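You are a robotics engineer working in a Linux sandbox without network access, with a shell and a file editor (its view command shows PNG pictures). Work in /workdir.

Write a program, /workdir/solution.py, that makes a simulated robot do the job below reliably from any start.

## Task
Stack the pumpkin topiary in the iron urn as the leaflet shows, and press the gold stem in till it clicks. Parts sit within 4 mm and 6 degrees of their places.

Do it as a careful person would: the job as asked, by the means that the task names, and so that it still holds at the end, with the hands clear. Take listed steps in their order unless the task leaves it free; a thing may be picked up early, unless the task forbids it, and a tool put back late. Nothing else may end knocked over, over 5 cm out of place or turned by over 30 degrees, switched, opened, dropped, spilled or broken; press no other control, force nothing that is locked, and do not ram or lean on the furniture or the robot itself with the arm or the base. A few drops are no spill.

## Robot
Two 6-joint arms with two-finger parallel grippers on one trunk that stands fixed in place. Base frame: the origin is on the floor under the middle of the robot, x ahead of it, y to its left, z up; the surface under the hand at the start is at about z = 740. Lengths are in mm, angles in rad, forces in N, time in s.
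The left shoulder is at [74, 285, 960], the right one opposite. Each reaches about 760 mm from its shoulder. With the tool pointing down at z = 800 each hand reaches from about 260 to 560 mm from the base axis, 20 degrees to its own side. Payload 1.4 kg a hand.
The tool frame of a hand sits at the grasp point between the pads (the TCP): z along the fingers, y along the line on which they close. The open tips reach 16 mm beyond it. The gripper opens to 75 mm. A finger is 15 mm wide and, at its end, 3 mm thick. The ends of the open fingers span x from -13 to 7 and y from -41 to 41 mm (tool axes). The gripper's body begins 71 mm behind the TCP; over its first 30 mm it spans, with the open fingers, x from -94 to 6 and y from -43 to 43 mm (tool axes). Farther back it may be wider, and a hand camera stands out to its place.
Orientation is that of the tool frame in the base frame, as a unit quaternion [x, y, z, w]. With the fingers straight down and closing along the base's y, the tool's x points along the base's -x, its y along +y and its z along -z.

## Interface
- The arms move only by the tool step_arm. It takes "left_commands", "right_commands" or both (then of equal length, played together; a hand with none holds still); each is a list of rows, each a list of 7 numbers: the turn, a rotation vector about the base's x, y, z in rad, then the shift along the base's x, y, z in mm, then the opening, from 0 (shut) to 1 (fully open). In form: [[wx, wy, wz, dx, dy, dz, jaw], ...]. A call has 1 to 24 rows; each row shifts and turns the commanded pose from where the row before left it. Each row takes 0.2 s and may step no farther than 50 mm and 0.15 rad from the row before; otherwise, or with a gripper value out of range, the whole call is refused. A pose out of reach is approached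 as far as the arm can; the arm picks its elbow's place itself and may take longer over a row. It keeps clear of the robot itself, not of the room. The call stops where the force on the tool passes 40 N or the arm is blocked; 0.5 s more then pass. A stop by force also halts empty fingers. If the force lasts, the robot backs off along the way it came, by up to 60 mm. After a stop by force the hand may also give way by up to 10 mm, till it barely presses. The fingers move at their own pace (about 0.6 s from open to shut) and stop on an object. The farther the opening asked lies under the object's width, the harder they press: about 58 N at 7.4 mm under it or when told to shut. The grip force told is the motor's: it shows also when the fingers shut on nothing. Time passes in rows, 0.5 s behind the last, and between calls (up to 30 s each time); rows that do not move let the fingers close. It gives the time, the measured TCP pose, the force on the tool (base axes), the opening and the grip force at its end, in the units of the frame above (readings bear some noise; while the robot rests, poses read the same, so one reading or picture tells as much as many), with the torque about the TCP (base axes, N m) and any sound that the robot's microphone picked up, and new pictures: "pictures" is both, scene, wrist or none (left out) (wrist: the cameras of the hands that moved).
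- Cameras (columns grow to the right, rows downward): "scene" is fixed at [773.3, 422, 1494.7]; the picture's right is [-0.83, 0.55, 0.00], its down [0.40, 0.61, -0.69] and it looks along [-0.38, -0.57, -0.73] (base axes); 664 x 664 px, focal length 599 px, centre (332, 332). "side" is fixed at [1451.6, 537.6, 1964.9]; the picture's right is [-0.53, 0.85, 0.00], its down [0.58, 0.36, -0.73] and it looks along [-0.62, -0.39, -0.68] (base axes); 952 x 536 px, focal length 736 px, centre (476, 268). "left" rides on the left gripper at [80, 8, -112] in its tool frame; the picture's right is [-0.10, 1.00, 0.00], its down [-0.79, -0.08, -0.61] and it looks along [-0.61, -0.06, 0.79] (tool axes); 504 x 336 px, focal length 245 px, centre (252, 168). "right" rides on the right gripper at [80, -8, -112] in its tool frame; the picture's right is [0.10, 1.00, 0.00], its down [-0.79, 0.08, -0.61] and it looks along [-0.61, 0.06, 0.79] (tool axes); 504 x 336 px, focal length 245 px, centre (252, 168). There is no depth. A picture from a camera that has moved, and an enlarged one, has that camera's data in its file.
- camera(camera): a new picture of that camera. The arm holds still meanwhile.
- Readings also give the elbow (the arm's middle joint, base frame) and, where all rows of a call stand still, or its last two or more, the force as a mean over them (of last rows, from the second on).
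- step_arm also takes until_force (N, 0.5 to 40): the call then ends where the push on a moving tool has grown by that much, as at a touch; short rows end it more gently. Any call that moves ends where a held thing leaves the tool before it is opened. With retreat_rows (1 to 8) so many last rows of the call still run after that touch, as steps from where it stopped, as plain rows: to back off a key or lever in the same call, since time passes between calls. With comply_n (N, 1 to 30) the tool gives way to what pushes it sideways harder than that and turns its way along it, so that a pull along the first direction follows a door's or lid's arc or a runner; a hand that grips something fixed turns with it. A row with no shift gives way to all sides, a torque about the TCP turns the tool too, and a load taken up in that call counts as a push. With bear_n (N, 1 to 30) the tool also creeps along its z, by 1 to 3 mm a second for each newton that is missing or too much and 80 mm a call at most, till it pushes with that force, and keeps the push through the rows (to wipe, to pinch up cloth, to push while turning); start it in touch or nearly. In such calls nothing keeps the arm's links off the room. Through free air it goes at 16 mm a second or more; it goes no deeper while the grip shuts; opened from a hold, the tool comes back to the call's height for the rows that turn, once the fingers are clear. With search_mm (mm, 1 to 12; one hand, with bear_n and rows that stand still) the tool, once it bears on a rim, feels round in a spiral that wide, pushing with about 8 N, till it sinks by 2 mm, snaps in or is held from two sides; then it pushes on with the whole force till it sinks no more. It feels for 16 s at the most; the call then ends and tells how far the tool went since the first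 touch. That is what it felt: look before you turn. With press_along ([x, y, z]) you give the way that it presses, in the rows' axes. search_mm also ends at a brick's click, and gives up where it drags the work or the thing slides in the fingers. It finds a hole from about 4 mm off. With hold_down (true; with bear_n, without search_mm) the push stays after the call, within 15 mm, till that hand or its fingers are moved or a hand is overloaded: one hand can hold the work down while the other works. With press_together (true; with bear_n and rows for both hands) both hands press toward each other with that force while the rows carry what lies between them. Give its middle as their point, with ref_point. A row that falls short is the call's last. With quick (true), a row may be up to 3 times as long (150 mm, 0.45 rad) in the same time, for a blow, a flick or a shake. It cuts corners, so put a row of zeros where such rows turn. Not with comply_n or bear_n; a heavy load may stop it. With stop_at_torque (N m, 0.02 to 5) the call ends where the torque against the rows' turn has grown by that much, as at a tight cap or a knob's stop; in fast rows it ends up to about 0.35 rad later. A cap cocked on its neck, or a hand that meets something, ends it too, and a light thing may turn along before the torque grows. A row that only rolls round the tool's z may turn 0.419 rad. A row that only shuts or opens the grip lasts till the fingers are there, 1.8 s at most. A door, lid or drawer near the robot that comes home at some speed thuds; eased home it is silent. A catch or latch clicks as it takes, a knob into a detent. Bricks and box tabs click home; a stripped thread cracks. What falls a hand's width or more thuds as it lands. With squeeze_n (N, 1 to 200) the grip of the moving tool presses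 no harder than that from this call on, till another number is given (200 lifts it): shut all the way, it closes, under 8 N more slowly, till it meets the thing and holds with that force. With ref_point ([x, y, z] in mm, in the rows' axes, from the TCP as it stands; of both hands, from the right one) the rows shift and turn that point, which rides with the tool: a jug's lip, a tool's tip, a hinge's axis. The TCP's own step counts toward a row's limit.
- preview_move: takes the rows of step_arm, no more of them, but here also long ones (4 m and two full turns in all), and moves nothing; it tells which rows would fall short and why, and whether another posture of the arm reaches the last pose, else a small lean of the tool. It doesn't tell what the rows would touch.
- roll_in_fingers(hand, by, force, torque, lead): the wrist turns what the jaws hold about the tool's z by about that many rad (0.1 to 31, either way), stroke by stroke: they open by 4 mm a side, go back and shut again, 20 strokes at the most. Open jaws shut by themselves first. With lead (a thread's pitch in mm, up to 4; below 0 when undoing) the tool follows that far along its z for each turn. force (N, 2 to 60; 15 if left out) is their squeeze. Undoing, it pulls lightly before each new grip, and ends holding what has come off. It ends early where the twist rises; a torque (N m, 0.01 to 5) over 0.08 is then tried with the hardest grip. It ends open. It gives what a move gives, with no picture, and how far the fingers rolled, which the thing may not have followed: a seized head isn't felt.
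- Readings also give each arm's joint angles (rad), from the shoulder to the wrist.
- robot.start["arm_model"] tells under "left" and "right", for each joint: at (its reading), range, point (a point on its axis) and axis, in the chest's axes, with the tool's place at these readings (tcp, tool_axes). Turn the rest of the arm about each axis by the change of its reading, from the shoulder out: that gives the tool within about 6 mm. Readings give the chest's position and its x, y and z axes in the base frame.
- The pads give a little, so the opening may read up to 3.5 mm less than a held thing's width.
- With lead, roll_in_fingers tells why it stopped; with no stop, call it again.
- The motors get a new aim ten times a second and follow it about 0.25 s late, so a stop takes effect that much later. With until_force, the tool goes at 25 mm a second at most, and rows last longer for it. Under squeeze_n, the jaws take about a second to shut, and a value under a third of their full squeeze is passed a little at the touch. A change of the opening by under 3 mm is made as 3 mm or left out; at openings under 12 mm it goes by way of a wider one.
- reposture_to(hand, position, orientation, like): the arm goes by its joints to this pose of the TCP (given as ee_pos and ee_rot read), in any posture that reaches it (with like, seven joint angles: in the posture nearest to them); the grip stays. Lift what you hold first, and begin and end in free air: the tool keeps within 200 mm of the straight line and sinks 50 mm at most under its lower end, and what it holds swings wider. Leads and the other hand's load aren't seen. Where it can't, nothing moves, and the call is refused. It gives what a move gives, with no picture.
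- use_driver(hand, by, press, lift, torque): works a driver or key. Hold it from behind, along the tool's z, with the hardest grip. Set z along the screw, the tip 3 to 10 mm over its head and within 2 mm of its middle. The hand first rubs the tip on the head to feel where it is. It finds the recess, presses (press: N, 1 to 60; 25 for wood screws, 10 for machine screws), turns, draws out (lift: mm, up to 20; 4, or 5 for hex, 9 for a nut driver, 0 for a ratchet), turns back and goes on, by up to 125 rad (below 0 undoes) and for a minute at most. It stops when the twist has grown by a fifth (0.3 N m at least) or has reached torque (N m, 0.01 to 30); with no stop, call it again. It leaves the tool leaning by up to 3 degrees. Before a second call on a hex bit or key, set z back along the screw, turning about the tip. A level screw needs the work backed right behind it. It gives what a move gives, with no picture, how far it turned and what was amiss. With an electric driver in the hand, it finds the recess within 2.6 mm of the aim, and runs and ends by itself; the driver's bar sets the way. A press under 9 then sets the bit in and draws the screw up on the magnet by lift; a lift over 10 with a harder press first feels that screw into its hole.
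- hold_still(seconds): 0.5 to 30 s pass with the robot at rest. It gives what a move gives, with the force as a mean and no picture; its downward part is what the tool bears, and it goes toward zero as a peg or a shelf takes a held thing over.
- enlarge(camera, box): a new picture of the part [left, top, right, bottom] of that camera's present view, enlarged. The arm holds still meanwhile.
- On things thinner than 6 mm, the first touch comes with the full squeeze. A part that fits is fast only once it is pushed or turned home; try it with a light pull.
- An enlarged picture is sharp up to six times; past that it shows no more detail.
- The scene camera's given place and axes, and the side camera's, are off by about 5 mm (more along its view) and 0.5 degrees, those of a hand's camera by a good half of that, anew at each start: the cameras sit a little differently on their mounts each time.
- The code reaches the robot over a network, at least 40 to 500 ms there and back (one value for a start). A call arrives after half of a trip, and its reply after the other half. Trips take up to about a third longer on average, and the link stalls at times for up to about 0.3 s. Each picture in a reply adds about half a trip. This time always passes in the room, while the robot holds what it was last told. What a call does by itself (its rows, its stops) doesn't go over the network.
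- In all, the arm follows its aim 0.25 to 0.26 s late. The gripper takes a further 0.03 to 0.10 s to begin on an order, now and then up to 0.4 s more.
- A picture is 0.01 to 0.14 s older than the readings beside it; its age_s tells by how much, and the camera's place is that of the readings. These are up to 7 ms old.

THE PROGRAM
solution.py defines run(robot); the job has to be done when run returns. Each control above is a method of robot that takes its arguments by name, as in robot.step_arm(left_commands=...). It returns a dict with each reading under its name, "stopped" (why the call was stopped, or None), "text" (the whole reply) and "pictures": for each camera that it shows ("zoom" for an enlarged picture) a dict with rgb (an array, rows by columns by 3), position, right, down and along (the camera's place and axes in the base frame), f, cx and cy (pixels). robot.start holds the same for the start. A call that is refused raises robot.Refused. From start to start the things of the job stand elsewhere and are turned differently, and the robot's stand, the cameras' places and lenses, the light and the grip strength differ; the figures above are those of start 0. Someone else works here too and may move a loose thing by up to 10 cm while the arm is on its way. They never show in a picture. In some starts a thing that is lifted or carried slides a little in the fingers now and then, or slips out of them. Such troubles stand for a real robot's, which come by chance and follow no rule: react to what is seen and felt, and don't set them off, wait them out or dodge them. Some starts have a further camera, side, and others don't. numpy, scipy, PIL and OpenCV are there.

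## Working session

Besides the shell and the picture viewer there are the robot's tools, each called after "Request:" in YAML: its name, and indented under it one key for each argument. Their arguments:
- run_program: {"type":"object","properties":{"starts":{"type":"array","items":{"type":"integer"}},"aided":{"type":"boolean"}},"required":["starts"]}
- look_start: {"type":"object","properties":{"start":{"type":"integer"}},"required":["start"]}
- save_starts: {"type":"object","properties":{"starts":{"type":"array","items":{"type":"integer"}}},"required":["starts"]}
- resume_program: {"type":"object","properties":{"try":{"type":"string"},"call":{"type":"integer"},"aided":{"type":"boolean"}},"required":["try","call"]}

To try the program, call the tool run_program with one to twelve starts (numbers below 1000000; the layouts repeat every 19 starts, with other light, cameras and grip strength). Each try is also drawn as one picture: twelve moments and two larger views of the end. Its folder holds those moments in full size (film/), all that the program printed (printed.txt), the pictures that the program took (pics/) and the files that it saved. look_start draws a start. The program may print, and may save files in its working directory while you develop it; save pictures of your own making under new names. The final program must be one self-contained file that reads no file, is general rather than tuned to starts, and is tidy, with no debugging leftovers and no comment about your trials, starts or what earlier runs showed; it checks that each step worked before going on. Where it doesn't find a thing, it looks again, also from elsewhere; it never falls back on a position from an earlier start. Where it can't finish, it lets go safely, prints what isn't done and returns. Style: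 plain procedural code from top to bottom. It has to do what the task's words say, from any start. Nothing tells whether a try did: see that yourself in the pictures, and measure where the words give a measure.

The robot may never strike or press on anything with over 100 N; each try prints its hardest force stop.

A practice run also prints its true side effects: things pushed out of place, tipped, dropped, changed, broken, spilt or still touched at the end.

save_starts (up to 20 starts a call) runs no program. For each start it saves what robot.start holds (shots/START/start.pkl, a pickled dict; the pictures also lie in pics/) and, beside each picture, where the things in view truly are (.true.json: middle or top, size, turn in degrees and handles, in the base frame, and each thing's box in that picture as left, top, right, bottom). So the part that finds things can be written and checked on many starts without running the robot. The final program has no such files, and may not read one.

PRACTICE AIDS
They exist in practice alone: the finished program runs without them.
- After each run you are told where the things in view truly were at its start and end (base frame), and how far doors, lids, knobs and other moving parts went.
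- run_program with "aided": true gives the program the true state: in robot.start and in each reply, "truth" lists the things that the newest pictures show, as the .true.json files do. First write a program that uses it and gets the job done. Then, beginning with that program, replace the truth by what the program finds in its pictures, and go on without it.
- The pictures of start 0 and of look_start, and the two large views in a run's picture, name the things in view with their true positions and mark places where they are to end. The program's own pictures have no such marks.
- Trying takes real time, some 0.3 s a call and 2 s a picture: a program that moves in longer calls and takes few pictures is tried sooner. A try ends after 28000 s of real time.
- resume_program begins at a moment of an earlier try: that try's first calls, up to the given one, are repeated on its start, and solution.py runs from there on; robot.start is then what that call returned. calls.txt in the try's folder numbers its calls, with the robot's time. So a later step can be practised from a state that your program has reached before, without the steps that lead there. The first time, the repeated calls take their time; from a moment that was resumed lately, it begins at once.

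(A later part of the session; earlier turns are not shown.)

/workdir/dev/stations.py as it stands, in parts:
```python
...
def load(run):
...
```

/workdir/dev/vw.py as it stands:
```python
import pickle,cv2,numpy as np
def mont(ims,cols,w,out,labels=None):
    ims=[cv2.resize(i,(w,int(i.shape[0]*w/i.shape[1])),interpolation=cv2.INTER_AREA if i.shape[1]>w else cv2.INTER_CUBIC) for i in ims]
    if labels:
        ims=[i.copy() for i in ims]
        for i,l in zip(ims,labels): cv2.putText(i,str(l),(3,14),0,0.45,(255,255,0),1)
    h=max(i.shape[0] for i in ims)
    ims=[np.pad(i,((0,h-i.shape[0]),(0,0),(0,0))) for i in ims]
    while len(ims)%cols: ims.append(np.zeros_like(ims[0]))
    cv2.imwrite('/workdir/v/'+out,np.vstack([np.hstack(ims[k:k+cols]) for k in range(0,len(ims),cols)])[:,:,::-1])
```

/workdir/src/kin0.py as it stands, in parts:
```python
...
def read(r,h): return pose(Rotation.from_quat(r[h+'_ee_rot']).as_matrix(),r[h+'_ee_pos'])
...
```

View /workdir/v/c1.png

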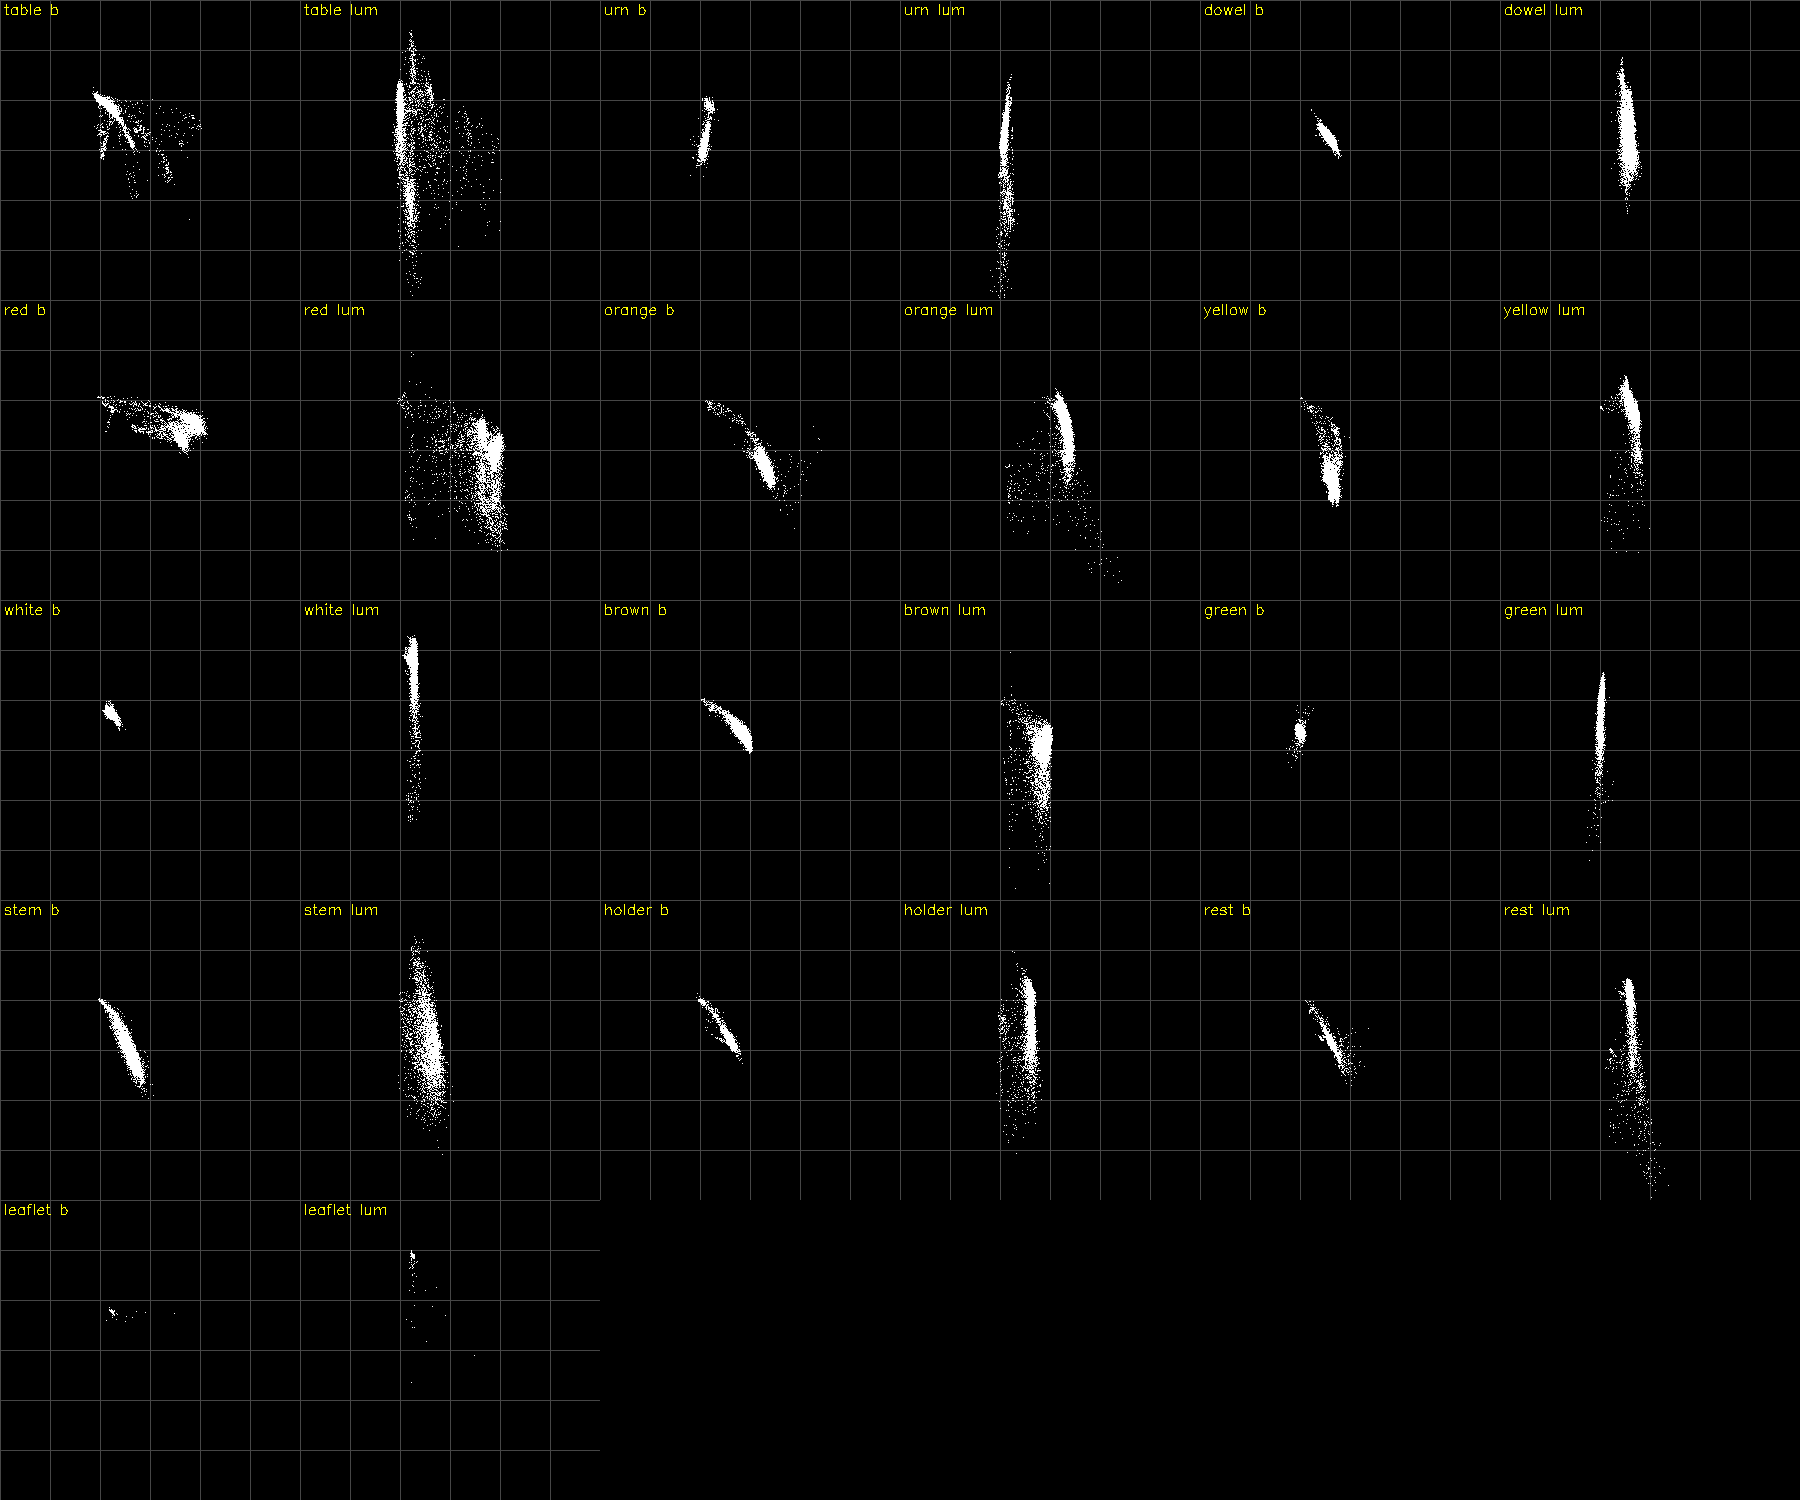

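View /workdir/v/c2.png

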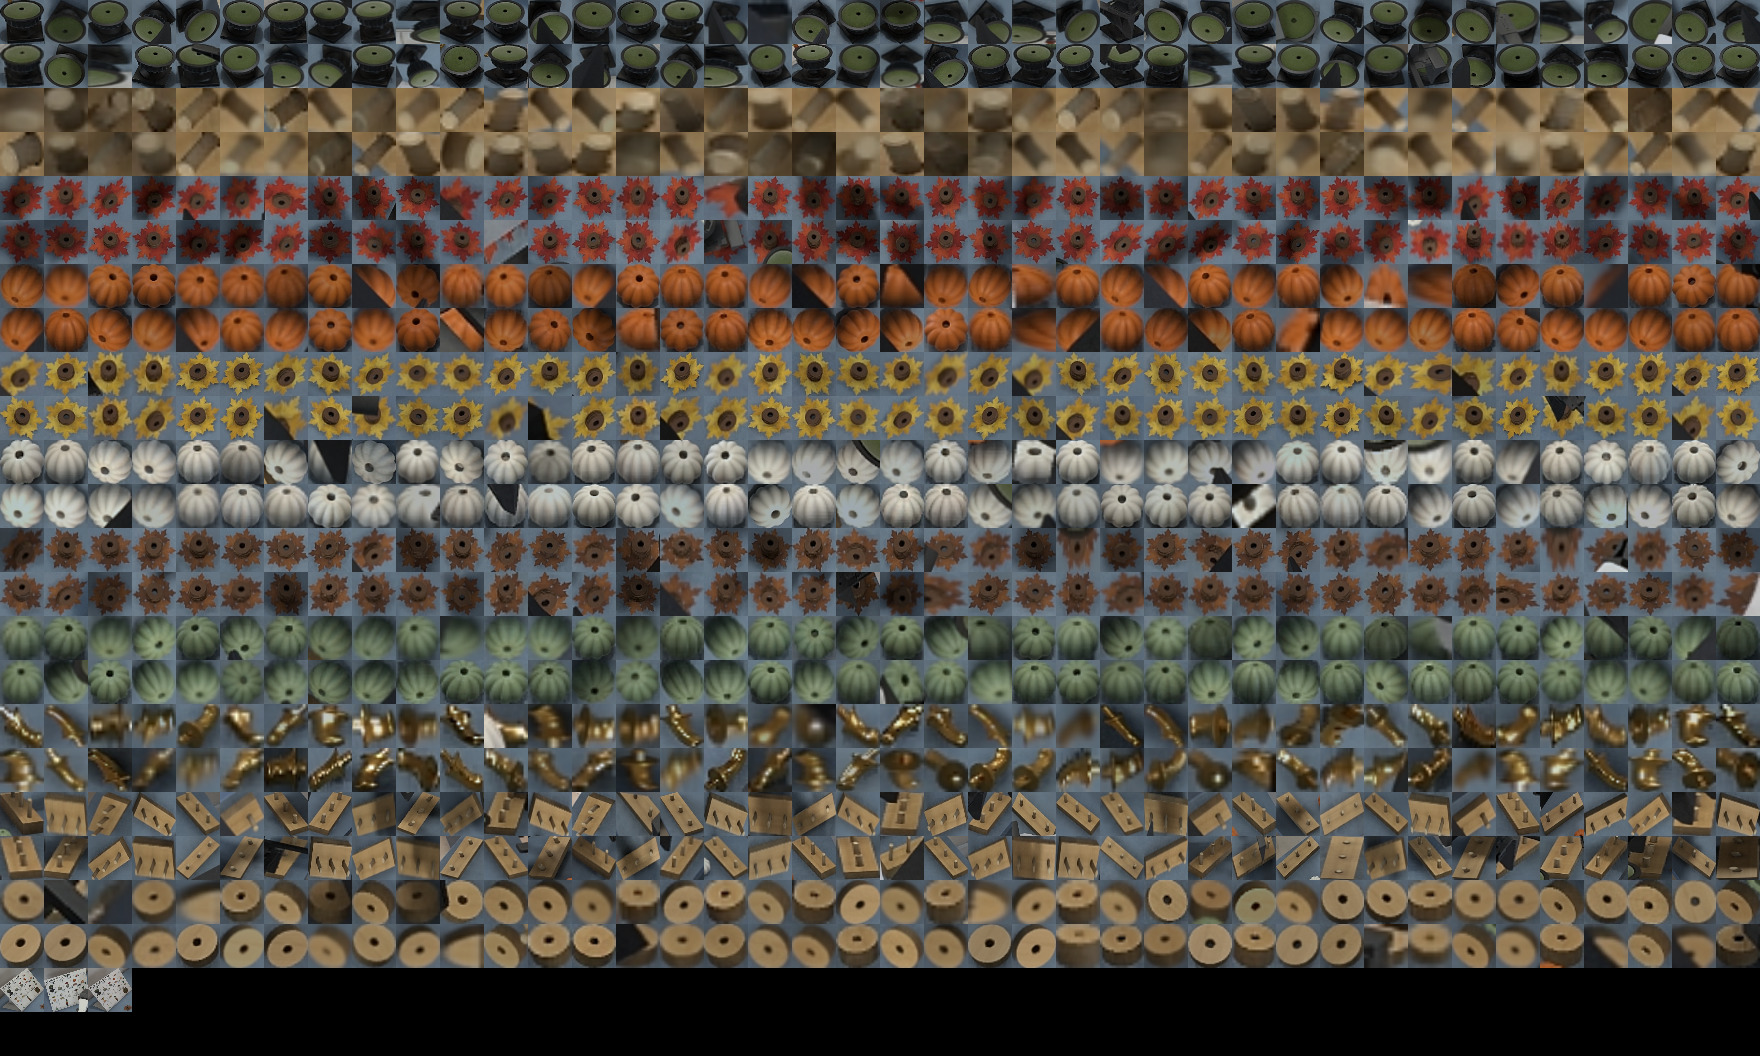

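```bash
cd /workdir; cat > dev/g4.py <<'E'
exec(open('/workdir/dev/stations.py').read())
L=pickle.load(open('runs/006_start4/log.pkl','rb'))
print([(i,l['tag'],l['cam'],l['pic']['f']) for i,l in enumerate(L) if 'pic' in l and l['tag'].startswith(('jaw','fin','tip'))])
print({k:v for k,v in L[-1]['pic'].items() if k!='rgb'})
ims=[l['pic']['rgb'] for l in L if l['tag'].startswith(('jaw','fin','tip'))][:6]
for s,c in ((6,'scene'),(1,'side'),(16,'side'),(14,'side'),(7,'side'),(9,'side')):
    im=pickle.load(open(f'shots/{s}/start.pkl','rb'))['pictures'][c]['rgb'];ims.append(im)
mont([(255*(i/255.)**.7).astype('u1') for i in ims],3,600,'g4.png')
E
python3 dev/g4.py; grep -l leaflet shots/*/pics/*.true.json | head -20; grep -ho '{"name": "[a-z ]*leaflet[^}]*}' shots/6/pics/*.true.json runs/*/calls.txt | sort -u | head
```

```text
[(53, 'jaw', 'right', 244.9), (54, 'jaw', 'right', 244.9), (55, 'jaw', 'right', 244.9), (56, 'jaw', 'right', 244.9), (57, 'jaw', 'right', 244.9), (86, 'jaw', 'left', 244.9), (87, 'jaw', 'left', 244.9), (88, 'jaw', 'left', 244.9), (89, 'jaw', 'left', 244.9), (90, 'jaw', 'left', 244.9)]
{'position': array([ 168.3,  406.4, 1111.7]), 'right': array([0.12, 0.99, 0.01]), 'down': array([ 0.63, -0.08,  0.77]), 'along': array([ 0.77, -0.08, -0.64]), 'f': 244.9, 'cx': 252.0, 'cy': 168.0, 'age_s': 0.034}
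shots/19/pics/000_left.true.json
shots/19/pics/000_right.true.json
shots/19/pics/000_scene.true.json
shots/19/pics/000_side.true.json
shots/2001/pics/000_left.true.json
shots/2001/pics/000_right.true.json
shots/2001/pics/000_scene.true.json
shots/2001/pics/000_side.true.json
shots/25/pics/000_left.true.json
shots/25/pics/000_right.true.json
shots/25/pics/000_scene.true.json
shots/25/pics/000_side.true.json
shots/6/pics/000_left.true.json
shots/6/pics/000_right.true.json
shots/6/pics/000_scene.true.json
shots/6/pics/000_side.true.json
{"name": "topiary leaflet", "centre": [710.0, 193.0, 873.0], "size": [420.0, 193.0, 265.0], "yaw": -93.0, "tilt": 0, "foot_top_z": [740.0, 1005.0], "box": [159, 104, 396, 364]}
{"name": "topiary leaflet", "centre": [710.0, 193.0, 873.0], "size": [420.0, 193.0, 265.0], "yaw": -93.0, "tilt": 0, "foot_top_z": [740.0, 1005.0], "box": [191, 209, 431, 336]}
{"name": "topiary leaflet", "centre": [710.0, 193.0, 873.0], "size": [420.0, 193.0, 265.0], "yaw": -93.0, "tilt": 0, "foot_top_z": [740.0, 1005.0], "box": [286, 203, 504, 336]}
{"name": "topiary leaflet", "centre": [710.0, 193.0, 873.0], "size": [420.0, 193.0, 265.0], "yaw": -93.0, "tilt": 0, "foot_top_z": [740.0, 1005.0], "box": [387, 363, 664, 634]}
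```

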